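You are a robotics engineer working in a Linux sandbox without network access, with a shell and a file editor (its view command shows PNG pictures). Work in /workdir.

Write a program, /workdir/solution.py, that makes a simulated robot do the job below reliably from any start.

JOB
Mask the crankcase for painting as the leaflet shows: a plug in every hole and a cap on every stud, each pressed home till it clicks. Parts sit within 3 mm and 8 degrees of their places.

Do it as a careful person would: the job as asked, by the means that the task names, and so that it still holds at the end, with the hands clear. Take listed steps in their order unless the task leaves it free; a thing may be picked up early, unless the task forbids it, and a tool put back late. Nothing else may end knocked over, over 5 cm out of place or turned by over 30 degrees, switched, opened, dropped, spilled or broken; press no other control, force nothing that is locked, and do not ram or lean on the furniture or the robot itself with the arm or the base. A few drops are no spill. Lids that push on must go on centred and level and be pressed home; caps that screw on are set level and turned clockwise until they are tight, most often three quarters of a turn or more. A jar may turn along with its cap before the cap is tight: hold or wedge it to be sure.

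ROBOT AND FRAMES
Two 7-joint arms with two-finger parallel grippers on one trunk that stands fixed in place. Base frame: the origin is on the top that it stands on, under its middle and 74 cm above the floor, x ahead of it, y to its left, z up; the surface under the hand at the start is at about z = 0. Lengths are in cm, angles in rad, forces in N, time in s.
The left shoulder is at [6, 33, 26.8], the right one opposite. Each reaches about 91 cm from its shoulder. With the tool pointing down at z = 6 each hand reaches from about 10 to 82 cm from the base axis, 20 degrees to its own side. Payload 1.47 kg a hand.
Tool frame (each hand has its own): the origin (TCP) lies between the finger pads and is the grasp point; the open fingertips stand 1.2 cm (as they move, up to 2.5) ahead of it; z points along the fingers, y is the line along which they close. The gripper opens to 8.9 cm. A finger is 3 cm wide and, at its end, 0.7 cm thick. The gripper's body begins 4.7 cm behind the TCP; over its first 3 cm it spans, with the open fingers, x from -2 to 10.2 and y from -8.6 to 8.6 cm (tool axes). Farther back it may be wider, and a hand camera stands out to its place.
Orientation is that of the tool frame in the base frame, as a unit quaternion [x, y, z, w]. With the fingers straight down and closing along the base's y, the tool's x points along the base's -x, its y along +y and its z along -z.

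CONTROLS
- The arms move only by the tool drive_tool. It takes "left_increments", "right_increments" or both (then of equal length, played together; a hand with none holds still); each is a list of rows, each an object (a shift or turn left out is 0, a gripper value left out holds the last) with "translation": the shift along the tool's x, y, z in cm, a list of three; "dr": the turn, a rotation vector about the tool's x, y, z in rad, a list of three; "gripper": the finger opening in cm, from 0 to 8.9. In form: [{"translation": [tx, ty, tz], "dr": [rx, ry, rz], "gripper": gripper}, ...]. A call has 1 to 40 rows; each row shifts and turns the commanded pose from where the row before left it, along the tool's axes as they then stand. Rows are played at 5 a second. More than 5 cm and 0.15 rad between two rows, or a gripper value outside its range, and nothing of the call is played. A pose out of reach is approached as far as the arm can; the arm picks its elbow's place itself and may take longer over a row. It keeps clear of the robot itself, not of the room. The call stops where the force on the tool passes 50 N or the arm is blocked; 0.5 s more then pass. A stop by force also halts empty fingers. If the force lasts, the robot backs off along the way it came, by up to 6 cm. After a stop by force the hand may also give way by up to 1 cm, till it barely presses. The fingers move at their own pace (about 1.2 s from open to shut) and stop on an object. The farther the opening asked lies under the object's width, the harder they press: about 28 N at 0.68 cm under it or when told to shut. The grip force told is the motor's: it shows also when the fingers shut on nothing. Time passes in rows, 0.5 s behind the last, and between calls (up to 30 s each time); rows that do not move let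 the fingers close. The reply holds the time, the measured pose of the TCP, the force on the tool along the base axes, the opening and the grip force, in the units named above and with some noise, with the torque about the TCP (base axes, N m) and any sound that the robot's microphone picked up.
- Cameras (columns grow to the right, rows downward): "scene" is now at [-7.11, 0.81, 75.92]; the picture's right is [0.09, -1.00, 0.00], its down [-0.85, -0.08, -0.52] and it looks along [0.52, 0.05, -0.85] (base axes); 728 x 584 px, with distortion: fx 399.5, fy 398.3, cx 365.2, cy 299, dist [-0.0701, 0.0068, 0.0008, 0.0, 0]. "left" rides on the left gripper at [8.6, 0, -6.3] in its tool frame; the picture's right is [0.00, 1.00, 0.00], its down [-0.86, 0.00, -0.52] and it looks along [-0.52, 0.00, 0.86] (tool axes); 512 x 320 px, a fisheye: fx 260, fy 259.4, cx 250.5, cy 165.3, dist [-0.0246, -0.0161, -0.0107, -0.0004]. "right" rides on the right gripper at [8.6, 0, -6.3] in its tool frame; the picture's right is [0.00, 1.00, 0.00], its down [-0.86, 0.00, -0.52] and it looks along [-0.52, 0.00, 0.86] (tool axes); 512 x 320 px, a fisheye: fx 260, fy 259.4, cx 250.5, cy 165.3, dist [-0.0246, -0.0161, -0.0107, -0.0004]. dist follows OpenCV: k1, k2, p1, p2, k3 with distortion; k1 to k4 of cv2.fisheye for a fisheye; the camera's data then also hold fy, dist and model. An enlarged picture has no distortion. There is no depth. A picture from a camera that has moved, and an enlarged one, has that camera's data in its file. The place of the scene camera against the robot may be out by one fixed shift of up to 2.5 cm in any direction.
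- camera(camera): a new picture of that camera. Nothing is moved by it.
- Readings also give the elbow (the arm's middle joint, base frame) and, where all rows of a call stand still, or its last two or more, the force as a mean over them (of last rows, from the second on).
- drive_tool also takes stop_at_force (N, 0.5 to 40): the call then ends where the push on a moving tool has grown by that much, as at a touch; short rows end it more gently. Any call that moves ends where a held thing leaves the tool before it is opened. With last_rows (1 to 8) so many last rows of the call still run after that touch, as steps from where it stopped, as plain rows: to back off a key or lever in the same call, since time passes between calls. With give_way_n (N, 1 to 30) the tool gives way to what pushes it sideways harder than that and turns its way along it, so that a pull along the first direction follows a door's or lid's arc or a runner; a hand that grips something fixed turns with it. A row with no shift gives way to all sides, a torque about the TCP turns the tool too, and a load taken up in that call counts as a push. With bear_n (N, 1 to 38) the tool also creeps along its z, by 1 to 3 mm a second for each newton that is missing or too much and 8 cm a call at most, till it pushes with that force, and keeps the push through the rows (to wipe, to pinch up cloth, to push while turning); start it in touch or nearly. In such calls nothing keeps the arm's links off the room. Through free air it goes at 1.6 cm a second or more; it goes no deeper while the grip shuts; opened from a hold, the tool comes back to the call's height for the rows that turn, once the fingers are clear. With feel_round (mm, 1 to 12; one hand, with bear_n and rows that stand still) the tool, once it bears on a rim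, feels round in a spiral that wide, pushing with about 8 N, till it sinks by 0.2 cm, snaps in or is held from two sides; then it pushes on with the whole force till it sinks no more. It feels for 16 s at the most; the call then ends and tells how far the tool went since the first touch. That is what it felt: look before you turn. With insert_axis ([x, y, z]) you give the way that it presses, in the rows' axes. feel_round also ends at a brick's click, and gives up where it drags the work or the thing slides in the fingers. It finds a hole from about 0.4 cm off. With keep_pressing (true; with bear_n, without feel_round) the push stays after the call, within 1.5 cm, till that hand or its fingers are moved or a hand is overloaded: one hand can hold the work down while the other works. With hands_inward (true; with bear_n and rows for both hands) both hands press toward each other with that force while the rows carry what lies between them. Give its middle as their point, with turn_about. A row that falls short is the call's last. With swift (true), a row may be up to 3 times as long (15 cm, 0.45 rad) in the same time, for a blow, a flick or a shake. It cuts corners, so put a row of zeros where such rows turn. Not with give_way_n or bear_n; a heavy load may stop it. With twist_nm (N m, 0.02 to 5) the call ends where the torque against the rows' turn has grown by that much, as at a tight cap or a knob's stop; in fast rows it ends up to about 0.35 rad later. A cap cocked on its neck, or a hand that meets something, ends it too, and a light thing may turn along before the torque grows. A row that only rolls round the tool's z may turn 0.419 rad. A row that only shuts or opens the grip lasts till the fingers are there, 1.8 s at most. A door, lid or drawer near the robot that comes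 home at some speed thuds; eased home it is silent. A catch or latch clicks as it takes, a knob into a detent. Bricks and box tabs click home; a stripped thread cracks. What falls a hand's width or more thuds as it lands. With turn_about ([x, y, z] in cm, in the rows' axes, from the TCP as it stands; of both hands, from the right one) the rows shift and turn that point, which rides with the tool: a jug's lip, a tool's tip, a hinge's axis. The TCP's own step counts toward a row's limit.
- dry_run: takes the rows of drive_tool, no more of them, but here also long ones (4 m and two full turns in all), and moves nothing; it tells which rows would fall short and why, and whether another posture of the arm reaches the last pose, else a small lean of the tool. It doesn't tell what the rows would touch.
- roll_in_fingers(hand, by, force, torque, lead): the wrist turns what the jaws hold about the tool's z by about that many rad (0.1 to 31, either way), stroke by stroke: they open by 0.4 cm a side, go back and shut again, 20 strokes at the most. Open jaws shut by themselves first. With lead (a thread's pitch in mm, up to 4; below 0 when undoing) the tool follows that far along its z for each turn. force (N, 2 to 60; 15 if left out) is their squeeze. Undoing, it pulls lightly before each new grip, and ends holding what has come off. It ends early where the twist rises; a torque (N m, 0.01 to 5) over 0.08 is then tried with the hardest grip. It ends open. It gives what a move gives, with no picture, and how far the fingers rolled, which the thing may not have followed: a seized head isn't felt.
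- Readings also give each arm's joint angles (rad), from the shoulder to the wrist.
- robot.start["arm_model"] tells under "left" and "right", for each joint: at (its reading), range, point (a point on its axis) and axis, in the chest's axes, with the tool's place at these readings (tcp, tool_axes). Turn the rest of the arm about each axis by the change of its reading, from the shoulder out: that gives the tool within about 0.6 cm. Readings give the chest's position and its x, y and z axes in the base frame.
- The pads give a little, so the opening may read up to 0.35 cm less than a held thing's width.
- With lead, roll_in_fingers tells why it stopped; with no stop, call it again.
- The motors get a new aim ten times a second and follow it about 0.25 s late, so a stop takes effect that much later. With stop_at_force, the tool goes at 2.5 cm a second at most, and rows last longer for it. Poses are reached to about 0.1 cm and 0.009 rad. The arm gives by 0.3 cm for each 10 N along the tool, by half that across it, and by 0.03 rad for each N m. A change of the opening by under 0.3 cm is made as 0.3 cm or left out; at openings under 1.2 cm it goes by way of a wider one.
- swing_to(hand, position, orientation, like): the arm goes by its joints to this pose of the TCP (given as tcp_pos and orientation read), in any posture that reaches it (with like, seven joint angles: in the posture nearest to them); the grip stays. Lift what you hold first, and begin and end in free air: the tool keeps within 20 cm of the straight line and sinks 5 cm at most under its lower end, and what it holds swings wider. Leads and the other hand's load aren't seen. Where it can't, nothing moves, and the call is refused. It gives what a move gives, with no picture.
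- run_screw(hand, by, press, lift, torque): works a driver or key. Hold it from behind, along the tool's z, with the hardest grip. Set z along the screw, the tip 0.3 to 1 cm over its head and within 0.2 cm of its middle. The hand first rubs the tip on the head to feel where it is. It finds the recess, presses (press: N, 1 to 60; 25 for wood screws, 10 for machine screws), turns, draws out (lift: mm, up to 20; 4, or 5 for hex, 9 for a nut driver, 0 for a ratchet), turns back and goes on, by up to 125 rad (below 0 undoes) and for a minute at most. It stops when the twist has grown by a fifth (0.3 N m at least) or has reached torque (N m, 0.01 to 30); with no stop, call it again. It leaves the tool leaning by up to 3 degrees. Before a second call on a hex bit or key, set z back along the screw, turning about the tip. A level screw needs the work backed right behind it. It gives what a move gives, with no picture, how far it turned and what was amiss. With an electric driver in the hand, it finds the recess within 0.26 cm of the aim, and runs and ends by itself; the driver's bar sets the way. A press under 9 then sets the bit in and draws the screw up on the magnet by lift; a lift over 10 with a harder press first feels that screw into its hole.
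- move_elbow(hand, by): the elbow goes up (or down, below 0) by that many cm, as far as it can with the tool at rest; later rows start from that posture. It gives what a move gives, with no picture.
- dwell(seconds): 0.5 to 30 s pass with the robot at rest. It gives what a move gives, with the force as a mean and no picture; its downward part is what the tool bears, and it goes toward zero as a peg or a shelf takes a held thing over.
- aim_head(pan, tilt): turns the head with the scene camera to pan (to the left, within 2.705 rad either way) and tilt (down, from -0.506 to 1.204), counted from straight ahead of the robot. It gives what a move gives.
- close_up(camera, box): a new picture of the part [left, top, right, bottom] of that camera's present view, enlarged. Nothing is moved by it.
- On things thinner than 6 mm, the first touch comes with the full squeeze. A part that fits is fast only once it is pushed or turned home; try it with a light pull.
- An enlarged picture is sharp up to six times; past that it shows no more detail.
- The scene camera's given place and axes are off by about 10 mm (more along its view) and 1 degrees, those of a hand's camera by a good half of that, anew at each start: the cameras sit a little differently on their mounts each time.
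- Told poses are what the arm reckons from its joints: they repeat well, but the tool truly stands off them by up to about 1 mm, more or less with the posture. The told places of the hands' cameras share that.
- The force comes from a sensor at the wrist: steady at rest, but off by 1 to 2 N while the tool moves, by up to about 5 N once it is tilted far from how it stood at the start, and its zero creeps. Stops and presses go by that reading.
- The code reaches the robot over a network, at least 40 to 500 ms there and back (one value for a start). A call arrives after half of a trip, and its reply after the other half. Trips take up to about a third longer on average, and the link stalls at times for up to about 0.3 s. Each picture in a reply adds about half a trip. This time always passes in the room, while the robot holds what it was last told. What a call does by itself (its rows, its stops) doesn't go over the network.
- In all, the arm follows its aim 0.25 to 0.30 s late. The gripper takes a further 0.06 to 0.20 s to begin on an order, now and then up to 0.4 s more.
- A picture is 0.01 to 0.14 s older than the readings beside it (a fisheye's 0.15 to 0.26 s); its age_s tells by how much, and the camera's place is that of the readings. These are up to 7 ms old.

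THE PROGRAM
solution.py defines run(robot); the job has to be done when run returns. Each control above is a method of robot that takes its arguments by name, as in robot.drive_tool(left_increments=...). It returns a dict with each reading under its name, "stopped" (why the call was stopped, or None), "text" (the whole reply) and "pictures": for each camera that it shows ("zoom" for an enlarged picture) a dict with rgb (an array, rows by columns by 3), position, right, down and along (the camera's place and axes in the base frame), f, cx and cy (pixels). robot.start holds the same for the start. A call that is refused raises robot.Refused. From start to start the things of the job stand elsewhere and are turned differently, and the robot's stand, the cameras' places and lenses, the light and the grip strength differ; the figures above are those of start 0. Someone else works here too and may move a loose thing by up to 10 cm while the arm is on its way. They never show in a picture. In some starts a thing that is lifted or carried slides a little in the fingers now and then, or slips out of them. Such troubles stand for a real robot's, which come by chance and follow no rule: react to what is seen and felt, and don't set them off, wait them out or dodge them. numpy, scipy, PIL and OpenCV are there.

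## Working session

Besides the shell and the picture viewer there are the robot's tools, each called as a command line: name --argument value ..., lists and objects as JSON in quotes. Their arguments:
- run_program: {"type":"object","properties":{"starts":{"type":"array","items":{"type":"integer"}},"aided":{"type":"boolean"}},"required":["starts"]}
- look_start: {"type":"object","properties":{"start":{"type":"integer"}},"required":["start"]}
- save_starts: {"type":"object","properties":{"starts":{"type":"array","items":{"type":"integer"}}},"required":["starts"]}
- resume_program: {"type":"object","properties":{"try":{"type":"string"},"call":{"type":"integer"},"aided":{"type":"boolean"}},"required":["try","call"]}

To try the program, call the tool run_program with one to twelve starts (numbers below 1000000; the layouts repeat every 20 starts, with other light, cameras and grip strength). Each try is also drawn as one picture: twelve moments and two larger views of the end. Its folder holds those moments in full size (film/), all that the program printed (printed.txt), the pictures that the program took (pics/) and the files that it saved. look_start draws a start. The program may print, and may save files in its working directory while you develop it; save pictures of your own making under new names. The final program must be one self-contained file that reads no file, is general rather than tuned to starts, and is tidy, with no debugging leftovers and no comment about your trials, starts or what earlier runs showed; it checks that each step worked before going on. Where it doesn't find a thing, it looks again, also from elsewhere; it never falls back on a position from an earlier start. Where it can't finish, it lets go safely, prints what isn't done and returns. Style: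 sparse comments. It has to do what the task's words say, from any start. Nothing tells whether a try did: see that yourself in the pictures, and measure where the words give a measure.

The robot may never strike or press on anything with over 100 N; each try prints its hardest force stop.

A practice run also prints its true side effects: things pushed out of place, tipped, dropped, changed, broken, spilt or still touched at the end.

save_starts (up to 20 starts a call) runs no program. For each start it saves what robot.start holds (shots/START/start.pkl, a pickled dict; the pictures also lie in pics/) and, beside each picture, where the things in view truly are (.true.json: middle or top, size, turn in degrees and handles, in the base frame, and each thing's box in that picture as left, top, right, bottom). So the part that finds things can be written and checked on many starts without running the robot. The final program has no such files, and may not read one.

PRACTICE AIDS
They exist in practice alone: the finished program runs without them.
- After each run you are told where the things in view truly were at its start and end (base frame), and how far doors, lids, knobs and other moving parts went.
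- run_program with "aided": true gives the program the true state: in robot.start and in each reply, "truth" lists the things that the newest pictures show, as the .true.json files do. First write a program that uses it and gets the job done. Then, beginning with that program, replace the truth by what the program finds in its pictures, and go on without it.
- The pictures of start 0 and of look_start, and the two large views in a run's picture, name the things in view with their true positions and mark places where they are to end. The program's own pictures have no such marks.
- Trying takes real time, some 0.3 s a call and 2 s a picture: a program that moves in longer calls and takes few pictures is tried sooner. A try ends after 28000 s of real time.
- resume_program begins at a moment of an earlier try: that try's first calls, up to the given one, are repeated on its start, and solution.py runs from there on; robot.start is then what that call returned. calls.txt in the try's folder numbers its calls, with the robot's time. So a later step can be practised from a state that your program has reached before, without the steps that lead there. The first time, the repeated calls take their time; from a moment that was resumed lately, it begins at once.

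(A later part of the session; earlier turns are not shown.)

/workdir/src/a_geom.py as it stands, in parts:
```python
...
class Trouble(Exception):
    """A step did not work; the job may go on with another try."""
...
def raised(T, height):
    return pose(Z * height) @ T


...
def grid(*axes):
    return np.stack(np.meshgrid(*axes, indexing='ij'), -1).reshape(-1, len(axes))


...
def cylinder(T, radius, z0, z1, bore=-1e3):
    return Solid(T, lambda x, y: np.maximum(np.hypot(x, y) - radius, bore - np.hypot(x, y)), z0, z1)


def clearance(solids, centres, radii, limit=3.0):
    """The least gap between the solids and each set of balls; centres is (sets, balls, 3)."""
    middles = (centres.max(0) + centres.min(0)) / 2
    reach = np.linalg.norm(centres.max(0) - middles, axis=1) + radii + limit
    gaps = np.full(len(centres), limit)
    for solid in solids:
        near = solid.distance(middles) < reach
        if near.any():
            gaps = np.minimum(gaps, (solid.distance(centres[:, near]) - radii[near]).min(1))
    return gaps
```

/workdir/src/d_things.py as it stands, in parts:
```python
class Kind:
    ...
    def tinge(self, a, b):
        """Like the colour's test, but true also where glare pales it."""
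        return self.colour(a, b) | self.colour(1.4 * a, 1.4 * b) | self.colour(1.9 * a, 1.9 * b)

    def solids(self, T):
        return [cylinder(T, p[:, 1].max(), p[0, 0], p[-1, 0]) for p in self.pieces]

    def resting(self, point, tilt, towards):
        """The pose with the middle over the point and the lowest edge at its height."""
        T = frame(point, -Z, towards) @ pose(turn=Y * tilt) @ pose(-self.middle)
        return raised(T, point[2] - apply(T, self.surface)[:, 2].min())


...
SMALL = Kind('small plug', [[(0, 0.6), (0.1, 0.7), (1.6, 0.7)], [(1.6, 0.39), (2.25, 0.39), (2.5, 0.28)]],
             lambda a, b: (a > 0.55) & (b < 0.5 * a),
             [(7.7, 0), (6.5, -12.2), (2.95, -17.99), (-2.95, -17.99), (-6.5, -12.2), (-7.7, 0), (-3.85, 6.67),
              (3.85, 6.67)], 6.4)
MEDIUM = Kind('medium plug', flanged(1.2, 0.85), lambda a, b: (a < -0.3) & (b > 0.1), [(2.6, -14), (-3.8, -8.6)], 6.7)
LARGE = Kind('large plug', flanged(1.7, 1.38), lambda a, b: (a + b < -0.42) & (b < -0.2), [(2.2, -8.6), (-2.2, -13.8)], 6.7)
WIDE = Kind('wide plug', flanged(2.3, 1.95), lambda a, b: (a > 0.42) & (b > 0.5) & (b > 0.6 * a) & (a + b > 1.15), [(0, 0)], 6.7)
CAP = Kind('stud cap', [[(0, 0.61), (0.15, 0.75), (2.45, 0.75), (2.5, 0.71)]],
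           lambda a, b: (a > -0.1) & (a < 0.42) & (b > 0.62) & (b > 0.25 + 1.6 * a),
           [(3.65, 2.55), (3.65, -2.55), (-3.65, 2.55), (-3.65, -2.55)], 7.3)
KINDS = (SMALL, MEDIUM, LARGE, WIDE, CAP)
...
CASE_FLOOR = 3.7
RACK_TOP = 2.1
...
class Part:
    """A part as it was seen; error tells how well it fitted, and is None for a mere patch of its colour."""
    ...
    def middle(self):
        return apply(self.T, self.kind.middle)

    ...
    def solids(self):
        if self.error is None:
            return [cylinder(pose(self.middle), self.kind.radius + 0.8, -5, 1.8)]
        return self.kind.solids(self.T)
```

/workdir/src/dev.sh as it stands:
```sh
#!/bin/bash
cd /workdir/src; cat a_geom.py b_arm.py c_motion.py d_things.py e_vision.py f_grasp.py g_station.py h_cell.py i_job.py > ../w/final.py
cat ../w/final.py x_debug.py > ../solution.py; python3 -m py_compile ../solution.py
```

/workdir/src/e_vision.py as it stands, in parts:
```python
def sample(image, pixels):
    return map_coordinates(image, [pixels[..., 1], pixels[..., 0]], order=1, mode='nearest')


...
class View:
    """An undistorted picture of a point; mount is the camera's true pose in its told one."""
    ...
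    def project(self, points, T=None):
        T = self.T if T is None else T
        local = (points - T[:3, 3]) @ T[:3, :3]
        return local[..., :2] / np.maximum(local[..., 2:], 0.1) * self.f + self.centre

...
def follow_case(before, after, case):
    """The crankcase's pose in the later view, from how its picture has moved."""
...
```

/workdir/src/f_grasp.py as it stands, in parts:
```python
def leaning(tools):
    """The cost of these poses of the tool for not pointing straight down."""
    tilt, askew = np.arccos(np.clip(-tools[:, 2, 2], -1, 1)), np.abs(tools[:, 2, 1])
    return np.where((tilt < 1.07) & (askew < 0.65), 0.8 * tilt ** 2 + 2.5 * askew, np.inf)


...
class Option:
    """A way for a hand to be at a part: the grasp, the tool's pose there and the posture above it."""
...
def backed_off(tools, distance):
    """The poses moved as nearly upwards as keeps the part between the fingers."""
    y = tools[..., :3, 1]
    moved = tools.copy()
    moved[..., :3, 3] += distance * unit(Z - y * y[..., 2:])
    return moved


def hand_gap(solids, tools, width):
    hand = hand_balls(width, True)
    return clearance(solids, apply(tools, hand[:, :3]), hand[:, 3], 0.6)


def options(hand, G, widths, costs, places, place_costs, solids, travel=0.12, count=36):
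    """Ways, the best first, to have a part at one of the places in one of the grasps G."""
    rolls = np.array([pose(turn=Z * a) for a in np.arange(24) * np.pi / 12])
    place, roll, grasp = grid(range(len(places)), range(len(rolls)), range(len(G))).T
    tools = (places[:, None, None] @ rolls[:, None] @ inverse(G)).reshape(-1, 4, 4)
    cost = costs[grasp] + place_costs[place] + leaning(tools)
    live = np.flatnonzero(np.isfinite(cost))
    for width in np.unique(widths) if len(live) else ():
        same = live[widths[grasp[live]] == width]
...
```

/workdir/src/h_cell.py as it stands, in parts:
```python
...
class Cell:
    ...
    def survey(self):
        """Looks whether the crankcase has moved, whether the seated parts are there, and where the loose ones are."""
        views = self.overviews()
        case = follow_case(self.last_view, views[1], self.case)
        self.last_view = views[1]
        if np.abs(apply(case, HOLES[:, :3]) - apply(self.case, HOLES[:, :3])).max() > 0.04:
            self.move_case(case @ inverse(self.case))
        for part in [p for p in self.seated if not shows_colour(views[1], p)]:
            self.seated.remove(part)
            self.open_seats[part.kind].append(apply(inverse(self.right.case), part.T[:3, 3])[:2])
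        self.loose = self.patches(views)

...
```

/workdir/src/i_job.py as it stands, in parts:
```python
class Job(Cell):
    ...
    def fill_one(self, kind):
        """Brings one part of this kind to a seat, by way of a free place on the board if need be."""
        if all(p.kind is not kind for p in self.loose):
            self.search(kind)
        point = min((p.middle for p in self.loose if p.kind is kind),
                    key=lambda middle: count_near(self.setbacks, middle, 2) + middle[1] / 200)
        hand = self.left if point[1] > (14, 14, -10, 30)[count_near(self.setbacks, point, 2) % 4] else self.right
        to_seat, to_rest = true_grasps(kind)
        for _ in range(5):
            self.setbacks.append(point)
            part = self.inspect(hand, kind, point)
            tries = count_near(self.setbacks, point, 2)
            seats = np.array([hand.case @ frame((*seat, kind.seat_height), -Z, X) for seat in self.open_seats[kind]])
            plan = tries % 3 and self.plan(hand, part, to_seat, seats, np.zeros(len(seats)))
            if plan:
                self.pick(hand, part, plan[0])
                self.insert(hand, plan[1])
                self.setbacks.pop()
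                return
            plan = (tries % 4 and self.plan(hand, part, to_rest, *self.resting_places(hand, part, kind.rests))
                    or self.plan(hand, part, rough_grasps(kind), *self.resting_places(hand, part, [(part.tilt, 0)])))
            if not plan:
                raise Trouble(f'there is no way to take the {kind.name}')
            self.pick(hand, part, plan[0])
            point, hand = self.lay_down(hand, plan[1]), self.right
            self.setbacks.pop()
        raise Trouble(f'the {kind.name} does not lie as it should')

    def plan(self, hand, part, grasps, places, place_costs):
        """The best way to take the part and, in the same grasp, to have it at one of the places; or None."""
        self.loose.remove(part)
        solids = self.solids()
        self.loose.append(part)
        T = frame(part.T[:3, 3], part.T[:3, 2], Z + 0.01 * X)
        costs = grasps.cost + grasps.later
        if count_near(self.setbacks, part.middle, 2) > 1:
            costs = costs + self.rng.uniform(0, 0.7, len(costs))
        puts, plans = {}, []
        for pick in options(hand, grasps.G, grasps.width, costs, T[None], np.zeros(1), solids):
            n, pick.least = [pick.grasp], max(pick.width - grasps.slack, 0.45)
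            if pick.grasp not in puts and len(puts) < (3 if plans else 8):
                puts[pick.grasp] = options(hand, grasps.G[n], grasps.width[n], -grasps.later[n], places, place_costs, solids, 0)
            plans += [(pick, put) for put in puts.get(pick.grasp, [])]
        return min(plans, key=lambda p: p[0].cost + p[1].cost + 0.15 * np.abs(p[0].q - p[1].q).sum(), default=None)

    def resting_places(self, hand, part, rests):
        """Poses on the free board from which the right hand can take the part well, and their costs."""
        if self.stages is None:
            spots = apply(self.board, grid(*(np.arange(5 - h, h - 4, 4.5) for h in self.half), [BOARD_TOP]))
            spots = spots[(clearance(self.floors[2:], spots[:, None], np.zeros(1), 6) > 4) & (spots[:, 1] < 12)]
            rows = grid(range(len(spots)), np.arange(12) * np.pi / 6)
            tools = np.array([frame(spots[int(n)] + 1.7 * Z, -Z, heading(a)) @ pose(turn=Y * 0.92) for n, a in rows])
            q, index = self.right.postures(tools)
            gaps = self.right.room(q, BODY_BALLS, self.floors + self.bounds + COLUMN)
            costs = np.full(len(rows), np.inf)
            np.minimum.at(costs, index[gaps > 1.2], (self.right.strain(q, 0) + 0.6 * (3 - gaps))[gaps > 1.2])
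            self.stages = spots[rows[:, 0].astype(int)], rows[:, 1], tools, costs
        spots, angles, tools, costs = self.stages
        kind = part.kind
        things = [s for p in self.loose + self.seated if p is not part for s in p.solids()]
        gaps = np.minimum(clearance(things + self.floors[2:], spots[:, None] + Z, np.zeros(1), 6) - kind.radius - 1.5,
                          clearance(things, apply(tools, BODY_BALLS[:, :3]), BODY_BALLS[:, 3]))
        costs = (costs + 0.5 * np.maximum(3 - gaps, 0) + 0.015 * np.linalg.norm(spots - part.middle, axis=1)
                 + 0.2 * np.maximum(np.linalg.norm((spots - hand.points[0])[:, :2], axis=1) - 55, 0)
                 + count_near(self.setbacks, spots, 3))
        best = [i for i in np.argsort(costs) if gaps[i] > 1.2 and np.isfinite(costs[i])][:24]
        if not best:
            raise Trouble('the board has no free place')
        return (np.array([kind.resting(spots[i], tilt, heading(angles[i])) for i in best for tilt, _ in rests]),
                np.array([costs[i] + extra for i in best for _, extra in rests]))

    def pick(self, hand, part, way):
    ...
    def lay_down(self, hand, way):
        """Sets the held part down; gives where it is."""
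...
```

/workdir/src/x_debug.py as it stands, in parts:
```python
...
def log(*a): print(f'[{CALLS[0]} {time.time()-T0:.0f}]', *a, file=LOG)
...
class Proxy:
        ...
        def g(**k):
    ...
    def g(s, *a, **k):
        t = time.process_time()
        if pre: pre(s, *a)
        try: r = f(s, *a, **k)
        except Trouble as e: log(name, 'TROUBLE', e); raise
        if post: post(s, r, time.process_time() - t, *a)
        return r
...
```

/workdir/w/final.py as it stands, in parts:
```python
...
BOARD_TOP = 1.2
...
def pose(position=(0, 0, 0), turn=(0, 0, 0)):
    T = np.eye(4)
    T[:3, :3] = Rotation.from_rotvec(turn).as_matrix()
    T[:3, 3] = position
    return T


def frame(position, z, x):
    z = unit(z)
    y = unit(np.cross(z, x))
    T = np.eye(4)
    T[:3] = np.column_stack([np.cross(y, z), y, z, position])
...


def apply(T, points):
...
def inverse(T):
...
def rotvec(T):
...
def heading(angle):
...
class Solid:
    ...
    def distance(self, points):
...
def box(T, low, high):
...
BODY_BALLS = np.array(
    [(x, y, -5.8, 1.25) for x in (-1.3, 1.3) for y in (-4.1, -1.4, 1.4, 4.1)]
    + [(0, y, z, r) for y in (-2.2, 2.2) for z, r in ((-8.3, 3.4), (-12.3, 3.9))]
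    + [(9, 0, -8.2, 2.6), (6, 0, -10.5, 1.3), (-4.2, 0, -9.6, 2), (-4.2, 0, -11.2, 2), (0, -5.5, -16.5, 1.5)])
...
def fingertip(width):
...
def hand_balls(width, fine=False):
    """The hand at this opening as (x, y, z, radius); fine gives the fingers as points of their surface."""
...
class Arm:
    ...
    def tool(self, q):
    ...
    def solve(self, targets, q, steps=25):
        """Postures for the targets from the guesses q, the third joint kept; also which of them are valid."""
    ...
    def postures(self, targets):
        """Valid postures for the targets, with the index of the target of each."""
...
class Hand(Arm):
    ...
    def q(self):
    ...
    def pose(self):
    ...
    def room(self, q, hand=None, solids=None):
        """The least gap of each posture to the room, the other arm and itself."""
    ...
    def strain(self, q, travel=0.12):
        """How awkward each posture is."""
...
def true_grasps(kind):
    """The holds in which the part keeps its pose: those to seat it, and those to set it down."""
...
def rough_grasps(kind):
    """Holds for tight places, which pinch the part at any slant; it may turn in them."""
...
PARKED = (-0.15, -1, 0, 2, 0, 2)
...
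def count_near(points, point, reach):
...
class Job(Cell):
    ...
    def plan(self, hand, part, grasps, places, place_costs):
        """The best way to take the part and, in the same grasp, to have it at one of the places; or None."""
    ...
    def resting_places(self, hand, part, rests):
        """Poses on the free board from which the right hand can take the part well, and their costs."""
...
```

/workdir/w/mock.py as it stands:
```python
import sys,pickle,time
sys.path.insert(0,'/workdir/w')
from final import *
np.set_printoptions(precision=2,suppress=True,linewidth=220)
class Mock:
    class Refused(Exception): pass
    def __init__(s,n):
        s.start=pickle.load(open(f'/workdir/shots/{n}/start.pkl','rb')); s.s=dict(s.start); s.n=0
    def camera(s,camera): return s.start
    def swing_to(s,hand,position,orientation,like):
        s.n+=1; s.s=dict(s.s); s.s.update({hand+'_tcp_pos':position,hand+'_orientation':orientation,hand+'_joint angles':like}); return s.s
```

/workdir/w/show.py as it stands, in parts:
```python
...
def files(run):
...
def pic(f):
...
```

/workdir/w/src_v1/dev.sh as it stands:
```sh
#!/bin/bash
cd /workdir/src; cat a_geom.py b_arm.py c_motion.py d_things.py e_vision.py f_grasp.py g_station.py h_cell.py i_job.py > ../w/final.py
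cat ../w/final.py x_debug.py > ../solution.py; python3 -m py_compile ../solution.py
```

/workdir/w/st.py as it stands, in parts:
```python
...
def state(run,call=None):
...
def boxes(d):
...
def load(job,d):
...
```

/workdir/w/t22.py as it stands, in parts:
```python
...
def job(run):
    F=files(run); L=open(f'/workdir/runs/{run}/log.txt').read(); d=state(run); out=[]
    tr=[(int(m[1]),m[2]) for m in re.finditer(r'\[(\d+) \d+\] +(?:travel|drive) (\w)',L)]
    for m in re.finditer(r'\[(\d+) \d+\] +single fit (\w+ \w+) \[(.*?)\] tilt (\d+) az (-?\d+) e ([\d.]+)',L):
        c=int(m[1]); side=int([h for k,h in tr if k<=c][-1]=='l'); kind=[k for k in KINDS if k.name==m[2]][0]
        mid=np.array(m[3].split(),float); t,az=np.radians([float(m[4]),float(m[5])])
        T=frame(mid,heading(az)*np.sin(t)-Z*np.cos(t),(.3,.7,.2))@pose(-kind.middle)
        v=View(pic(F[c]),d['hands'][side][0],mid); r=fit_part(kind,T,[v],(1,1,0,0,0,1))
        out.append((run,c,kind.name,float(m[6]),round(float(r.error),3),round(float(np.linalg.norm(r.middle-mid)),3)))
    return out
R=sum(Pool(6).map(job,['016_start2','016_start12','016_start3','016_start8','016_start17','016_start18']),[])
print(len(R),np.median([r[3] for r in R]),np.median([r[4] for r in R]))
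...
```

```bash
cd /workdir/w; cat > t23.py <<'EOF'
from st import *
import re,time
for run in ('016_start8','016_start18','016_start3','016_start17'):
    F=files(run); L=open(f'/workdir/runs/{run}/log.txt').read(); d=state(run); case=d['case']; last=None; out=[]; low=1
    for m in re.finditer(r'\[(\d+) \d+\] survey',L):
        c=int(m[1]); v=View(pic(F[c-1]),d['mount'],case[:3,3]+(3,-5,0)); t=time.time()
        if last is not None:
            n=follow_case(last,v,case); e=inverse(case)@n; out.append(f'{e[0,3]:.2f},{e[1,3]:.2f},{rotvec(e)[2]*10:.2f}'+('S' if n is case else '')); case=n
        last=v
        for k,T,e in state(run,c)['parts'][1]:
            kind=KINDS[k]; a,b=(sample(r,v.project(apply(T,0.7*kind.rings[0]))) for r in v.ratios); low=min(low,kind.tinge(a,b).mean())
        if len(out)==0:
            hi=max(kind.tinge(*(sample(r,v.project(apply(case@frame((*s,kind.seat_height),-Z,X),0.7*kind.rings[0]))) for r in v.ratios)).mean() for kind in KINDS for s in kind.seats)
    print(run,f'{time.time()-t:.1f}s',' '.join(out).replace('-0.00','0').replace('0.00','0'),'| total',(inverse(d['case'])@case)[:2,3],'low',low,'empty',hi)
# big shift: pretend that the case was elsewhere
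v2=View(pic(F[c-1]),d['mount'],case[:3,3]); S=pose((6,-7,0))@case@pose(turn=Z*.3)@inverse(case); v2.T=S@v2.T
t=time.time(); n=follow_case(v,v2,case); print((inverse(S@case)@n)[:3,3],time.time()-t)
S=pose((1,-1.3,0))@case@pose(turn=Z*.05)@inverse(case); v2.T=S@v.T
t=time.time(); n=follow_case(v,v2,case); print((inverse(S@case)@n)[:3,3],time.time()-t)
EOF
python3 t23.py
cat > t24.py <<'EOF'
from st import *
from mock import Mock
import time
def odesc(o):
    a = o.G[:3, 2]
    return f'cost {o.cost:.2f} axis {a} w {o.width:.1f}/{o.opening:.1f} tool {o.tool[:3,3]} z {o.tool[:3,2]} y {o.tool[:3,1]}'
def setup(n,run,call,fix=True):
    j=Job(Mock(n)); d=state(run,call); load(j,d)
    for h in j.hands: j.state[h.side+'_joint angles']=np.r_[PARKED,0]; j.state[h.side+'_grip_width']=3
    if fix:
        T,lo,hi=boxes(d)[-1]; j.bounds[-1]=box(pose(-0.5*X)@T,(0.55,*lo[1:]),hi)
    return j
def mk(kind,mid,t,az):
    t,az=np.radians([t,az]); return Part(kind,frame(np.array(mid,float),heading(az)*np.sin(t)-Z*np.cos(t),(.3,.7,.2))@pose(-kind.middle),0.01)
if __name__=='__main__':
  for k in KINDS:
    t=time.time(); g=rough_grasps(k); print(k.name,len(g.G),np.percentile(g.cost,[10,50,90]),f'{time.time()-t:.1f}s')
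  for n,call,side,p in ((2,210,0,mk(SMALL,(48.8,-5.7,.7),90,73)),(12,335,1,mk(SMALL,(28.39,30.75,1.9),90,-34)),(12,349,1,mk(SMALL,(30.61,40.01,1.25),180,0))):
    j=setup(n,f'016_start{n}',call); j.loose=[q for q in j.loose if np.linalg.norm(q.middle-p.middle)>1.5]+[p]; h=j.hands[side]
    t=time.time(); r=j.plan(h,p,rough_grasps(p.kind),*j.resting_places(h,p,[(p.tilt,0)])); print(n,call,f'{time.time()-t:.1f}s',*(['\n  '+odesc(o) for o in r] if r else [None]))
EOF
python3 t24.py
```

```text
016_start8 0.3s 0.01,0.02,0 0,0,0 0,0.01,0 0.01,0,0 0.02,0.01,0 0,-0.02,0 0,-0.01,0.01 0,-0.04,0.01 0.01,0.02,0 0.01,-0.03,0.01 0.01,0.02,0 0,0,0 0,0.01,0 0,-0.01,0 0,0.01,0 0,-0.01,0 0,0,0 0,0.01,0 0,0,0 0,-0.42,-0.02 0,0,0 0.47,0.22,-0.21 0.01,0,0 | total [ 0.56 -0.21] low 0.6805555555555556 empty 0.05555555555555555
016_start18 0.2s 0.01,0,0 0,0,0.01 0,0,0.01 0.01,0,0 0.02,-0.01,-0.01 -0.01,-0.01,0 0.01,-0.01,0 0.01,0.02,-0.01 0.01,0,0 0.01,-0.02,0.01 0.02,-0.01,0 -0.01,0.01,0 0.01,0.02,0 0,0,0 0.02,0.01,0 0,0,0 -0.02,0,0 0.01,0,0 | total [ 0.07 -0.01] low 1 empty 0.0
016_start3 0.4s 0,0,0 0.01,0,0 0,0.01,0 0.01,0.01,0 0.01,-0.01,-0.01 0.01,0,0 0,0,0.01 0,-0.01,0 0,0,0 0,-0.02,0 0.01,-0.02,0 0,0.01,0 0,0.01,0 0.01,0.01,0 0,0,0 0,-0.01,0 0,0,0 | total [ 0.06 -0.02] low 1 empty 0.0
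016_start17 0.4s 0,0.01,0 0.01,0.01,-0.01 0,0,0 0,0,0 0.01,0,0 0,0,0 0,0,0 0,-0.01,0 0,0,0 0,0,0 0,-0.02,0 0.01,0.01,0 0.01,0.01,0 0.01,0.01,0 0,0,0 0,0,0 -0.01,0,0 | total [0.04 0.04] low 1 empty 0.0
[-0.  0.  0.] 2.3528225421905518
[-0.  0.  0.] 2.9140992164611816
small plug 19864 [0.58 1.82 3.58] 1.4s
medium plug 22067 [0.57 1.91 3.61] 1.6s
large plug 23401 [0.72 2.05 3.64] 1.9s
wide plug 23236 [0.83 2.08 3.67] 2.5s
stud cap 20980 [0.67 1.9  3.59] 1.1s
2 210 3.4s 
  cost 6.29 axis [ 0.18 -0.97  0.18] w 2.8/4.0 tool [47.92 -5.72  3.74] z [ 0.7  -0.02 -0.71] y [-0.03 -1.   -0.  ] 
  cost 3.12 axis [ 0.18 -0.97  0.18] w 2.8/4.0 tool [ 20.5  -33.9    4.93] z [-0.18  0.68 -0.71] y [0.97 0.26 0.  ]
12 335 2.0s 
  cost 3.48 axis [ 0.97  0.   -0.26] w 1.4/2.6 tool [28.14 31.81  4.61] z [-0.36 -0.07 -0.93] y [-0.54 -0.8   0.26] 
  cost 3.24 axis [ 0.97  0.   -0.26] w 1.4/2.6 tool [ 20.8  -13.84   4.61] z [-0.25  0.26 -0.93] y [-0.97  0.    0.26]
12 349 2.8s 
  cost 1.50 axis [ 0.5   0.   -0.87] w 1.4/2.6 tool [30.61 40.52  3.33] z [-0.   -0.5  -0.87] y [-1.  0.  0.] 
  cost 2.92 axis [ 0.5   0.   -0.87] w 1.4/2.6 tool [ 20.57 -14.51   4.53] z [-0.48 -0.13 -0.87] y [-0.26  0.97  0.  ]
```

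```bash
cd /workdir/src; sed -i 's/\.max() > 0.04:/.max() > 0.07:/' h_cell.py; ./dev.sh; cd ../w; cat > t25.py <<'EOF'
from t24 import *
from multiprocessing import Pool
def job(a):
    n,seed=a; rng=np.random.default_rng(seed); j=setup(n,f'016_start{n}',10000); j.loose=[]; out=[]
    walls_=j.floors[1:]+[j.bounds[-1]]
    while len(out)<25:
        kind=[SMALL,SMALL,SMALL,CAP,CAP,MEDIUM,LARGE,WIDE][rng.integers(8)]
        tilt=rng.choice([kind.lying]*4+([np.pi] if kind is SMALL else [0,np.pi]))
        p=apply(j.board,np.r_[rng.uniform(-1,1,2)*(j.half+4),0])
        p[2]=max(s.z1 for s in j.floors if s.distance(np.array([p[0],p[1],s.z1]))<=0)
        if p[2] not in (0,BOARD_TOP,CASE_FLOOR): continue
        T=kind.resting(p,tilt,heading(rng.uniform(0,6.28))); S=apply(T,kind.surface)
        ws=[s for s in walls_ if s.z1>p[2]+.01 or s.z1==0]
        g=[s.distance(S).min() for s in ws]
        if not 0<min(g)<0.15: continue
        part=Part(kind,T,.01); j.loose=[part]; res=None; w=ws[int(np.argmin(g))]
        where='leaflet' if w.z1==0 else 'board' if w.z1==BOARD_TOP else 'rack' if w.z1==RACK_TOP else 'on case' if p[2]>3 else 'case'
        if w.z1==BOARD_TOP and j.bounds[-1].distance(part.middle)<3: where='trench'
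        t=time.time(); hs=[j.left,j.right] if p[1]>14 else [j.right,j.left]
        for k,h in enumerate(hs):
            r=j.plan(h,part,true_grasps(kind)[1],*j.resting_places(h,part,kind.rests)); res=r and 'true'
            if not r: r=j.plan(h,part,rough_grasps(kind),*j.resting_places(h,part,[(part.tilt,0)])); res=r and 'rough'
            if r: break
        out.append((kind.name,where,round(np.degrees(tilt)),res,k,r and round(r[0].cost,1),part.middle.round(1).tolist(),round(float(np.degrees(np.arctan2(T[1,2],T[0,2])))),n,round(time.time()-t)))
    return out
if __name__=='__main__':
    R=sum(Pool(2).map(job,[(2,1),(12,2),(8,3),(17,4),(3,5),(18,6)]),[])
    import collections
    for k,v in sorted(collections.Counter((r[1],str(r[3])) for r in R).items()): print(k,v)
    for r in R:
        if not r[3]: print(r)
    print(max(r[-1] for r in R))
EOF
OMP_NUM_THREADS=1 timeout 570 python3 t25.py
```

```text
('board', 'None') 10
('board', 'rough') 18
('board', 'true') 28
('case', 'rough') 9
('case', 'true') 13
('leaflet', 'None') 1
('leaflet', 'rough') 7
('leaflet', 'true') 1
('on case', 'None') 1
('on case', 'rough') 22
('on case', 'true') 15
('rack', 'rough') 2
('rack', 'true') 18
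('trench', 'rough') 5
('stud cap', 'board', 0, None, 1, None, [14.5, 26.2, 1.2], 0, 2, 2)
('stud cap', 'board', 90, None, 1, None, [13.7, -23.6, 0.8], 129, 12, 3)
('wide plug', 'board', 136, None, 1, None, [13.8, 20.7, 1.5], -128, 12, 4)
('small plug', 'board', 90, None, 1, None, [13.7, -32.1, 0.7], -165, 12, 1)
('small plug', 'board', 90, None, 1, None, [13.6, -30.3, 0.7], 148, 12, 2)
('small plug', 'board', 90, None, 1, None, [14.3, -30.3, 0.7], 89, 12, 1)
('medium plug', 'board', 0, None, 1, None, [14.1, -38.5, 1.4], 0, 17, 1)
('large plug', 'board', 180, None, 1, None, [14.4, 34.3, 1.4], -126, 17, 5)
('small plug', 'leaflet', 90, None, 1, None, [48.8, 4.6, 0.7], -83, 17, 1)
('medium plug', 'board', 0, None, 1, None, [13.9, -30.8, 1.4], 0, 3, 2)
('stud cap', 'on case', 90, None, 1, None, [32.1, -11.4, 4.5], 157, 3, 4)
('stud cap', 'board', 90, None, 1, None, [13.8, -34.5, 0.8], -124, 18, 2)
19
```

```bash
cd /workdir/src; python3 - <<'EOF'
def sub(f, a, b):
    s=open(f).read(); assert s.count(a)>=1, (f,a); open(f,'w').write(s.replace(a,b))
s=open('f_grasp.py').read()
a=s.index('def options(')
s=s[:a]+'''def finger_room(solids, tools, width):
    """For each pose of the tool the opening to come with, and a cost for tightness; infinite where it won't go."""
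    free = np.arange(len(tools))
    for way in (0, 0.6, 1.5):
        free = free[hand_gap(solids, backed_off(tools[free], way), width + 0.5 * (way > 0)) > 0.09]
    extras = np.array([1.2, 0.8, 0.5])
    spare = np.array([np.minimum(hand_gap(solids, raised(tools[free], 0.35), width + extra) - 0.35,
                                 4 * (hand_gap(solids, tools[free], width + extra) - 0.08)) for extra in extras])
    losses = np.full((len(extras), len(tools)), np.inf)
    losses[:, free] = np.where(spare > -0.28, 6 * np.maximum(-spare, 0) + np.array([[0], [0.3], [0.9]]), np.inf)
    return width + extras[losses.argmin(0)], losses.min(0)


def arm_room(hand, tools, travel):
    """The postures above these poses of the tool from which it can go down, each with its pose's index and a cost."""
    q, index = hand.postures(raised(backed_off(tools, 2), 2.5))
    if not len(q):
        return []
    low, valid = hand.solve(tools[index], q)
    gaps, change = np.minimum(hand.room(q, hand_balls(3)), hand.room(low, BODY_BALLS) + 0.5), np.abs(low - q).max(1)
    costs = (hand.strain(q, travel) + hand.strain(low, travel)) / 2 + 0.6 * np.maximum(2.5 - gaps, 0) + change
    return [(q[i], index[i], costs[i]) for i in np.flatnonzero(valid & (gaps > 1.1) & (change < 0.7))]


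def options(hand, G, widths, costs, places, place_costs, solids, travel=0.12, count=36):
    """Ways, the best first, to have a part at one of the places in one of the grasps G."""
    rolls = np.array([pose(turn=Z * a) for a in np.arange(24) * np.pi / 12])
    place, roll, grasp = grid(range(len(places)), range(len(rolls)), range(len(G))).T
    tools = (places[:, None, None] @ rolls[:, None] @ inverse(G)).reshape(-1, 4, 4)
    cost, width = costs[grasp] + place_costs[place] + leaning(tools), widths[grasp]
    for w in np.unique(widths):
        same = np.flatnonzero(np.isfinite(cost) & (width == w))
        corners = grid((-1.55, 1.55), (-w / 2 - 0.7, w / 2 + 0.7), [fingertip(w)])
        cost[same[clearance(solids, apply(tools[same], corners), np.zeros(4), 0.2) < 0.09]] = np.inf
    live = np.argsort(cost)[:np.isfinite(cost).sum()]

    # Poses at one place that are turned alike form a group; the arm is tried on the best of each.
    group, opening = np.zeros(len(tools), int), np.zeros(len(tools))
    group[live] = np.unique(np.c_[place[live], (tools[live, :3, 1:3] * 20).round().reshape(-1, 6)], axis=0,
                            return_inverse=True)[1].ravel()
    waiting, found = [], []
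    for chunks_left in range(40)[::-1]:
        chunk, live = live[:400], live[400:]
        for w in np.unique(width[chunk]):
            same = chunk[width[chunk] == w]
            opening[same], loss = finger_room(solids, tools[same], w)
            cost[same] += loss
        waiting += [i for i in chunk if np.isfinite(cost[i])]
        best = sorted({group[i]: i for i in sorted(waiting, key=lambda i: -cost[i])}.values(), key=lambda i: cost[i])
        while best and (len(best) >= count or not len(live) or not chunks_left):
            batch, best = best[:count], best[count:]
            for q, index, extra in arm_room(hand, tools[batch], travel):
                i = batch[index]
                found.append(Option(cost[i] + extra, grasp[i], G[grasp[i]], width[i], opening[i], place[i], tools[i], q))
            live, waiting = live[~np.isin(group[live], group[batch])], best
            if len(found) > 8:
                return sorted(found, key=lambda o: o.cost)
    return sorted(found, key=lambda o: o.cost)
'''
open('f_grasp.py','w').write(s)
sub('a_geom.py','''    middles = (centres.max(0)''','''    if not len(centres):
        return np.zeros(0)
    middles = (centres.max(0)''')
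sub('i_job.py','''        hand = self.left if point[1] > (14, 14, -10, 30)[count_near(self.setbacks, point, 2) % 4] else self.right
''','''        hand = self.left if point[1] > 14 else self.right
        if count_near(self.setbacks, point, 2) % 3 == 2:
            hand = self.other(hand)
''')
sub('i_job.py','''            tries = count_near(self.setbacks, point, 2)
''','''            tries = count_near(self.setbacks, point, 2)
            skipped = self.rng.integers(3) if tries > 3 else 0
''')
sub('i_job.py',"plan = tries % 3 and self.plan(","plan = skipped < 1 and self.plan(")
sub('i_job.py','''            plan = (tries % 4 and self.plan(hand, part, to_rest, *self.resting_places(hand, part, kind.rests))
                    or self.plan(hand, part, rough_grasps(kind), *self.resting_places(hand, part, [(part.tilt, 0)])))
            if not plan:
                raise Trouble(f'there is no way to take the {kind.name}')
''','''            plan = (skipped < 2 and self.plan(hand, part, to_rest, *self.resting_places(hand, part, kind.rests))
                    or self.rough_plan(hand, part))
            if not plan:
                self.clear_round(hand, part)
                raise Trouble(f'the {kind.name} is hemmed in')
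''')
sub('i_job.py','''    def resting_places(self, hand, part, rests):''','''    def rough_plan(self, hand, part):
        return self.plan(hand, part, rough_grasps(part.kind), *self.resting_places(hand, part, [(part.tilt, 0)]))

    def clear_round(self, hand, part):
        """Moves one of the part's close neighbours to a free place."""
        for other in self.loose[:]:
            near = other is not part and other.error is not None and np.linalg.norm(other.middle - part.middle) < 5
            plan = near and self.rough_plan(hand, other)
            if plan:
                self.pick(hand, other, plan[0])
                self.lay_down(hand, plan[1])
                return

    def resting_places(self, hand, part, rests):''')
sub('i_job.py',"        solids = self.solids()\n        self.loose.append(part)","        solids = self.solids() + [cylinder(pose(h.points[0]), 7.5, -30, 8) for h in self.hands]\n        self.loose.append(part)")
EOF
./dev.sh; cd ../w; OMP_NUM_THREADS=1 timeout 570 python3 t25.py
```

```text
('board', 'None') 6
('board', 'rough') 21
('board', 'true') 29
('case', 'rough') 9
('case', 'true') 13
('leaflet', 'None') 1
('leaflet', 'rough') 7
('leaflet', 'true') 1
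('on case', 'None') 1
('on case', 'rough') 22
('on case', 'true') 15
('rack', 'rough') 2
('rack', 'true') 18
('trench', 'rough') 5
('small plug', 'board', 90, None, 1, None, [13.7, -32.1, 0.7], -165, 12, 1)
('small plug', 'board', 90, None, 1, None, [13.6, -30.3, 0.7], 148, 12, 1)
('small plug', 'board', 90, None, 1, None, [14.3, -30.3, 0.7], 89, 12, 1)
('large plug', 'board', 180, None, 1, None, [14.4, 34.3, 1.4], -126, 17, 4)
('small plug', 'leaflet', 90, None, 1, None, [48.8, 4.6, 0.7], -83, 17, 1)
('medium plug', 'board', 0, None, 1, None, [13.9, -30.8, 1.4], 0, 3, 1)
('stud cap', 'on case', 90, None, 1, None, [32.1, -11.4, 4.5], 157, 3, 5)
('stud cap', 'board', 90, None, 1, None, [13.8, -34.5, 0.8], -124, 18, 1)
20
```

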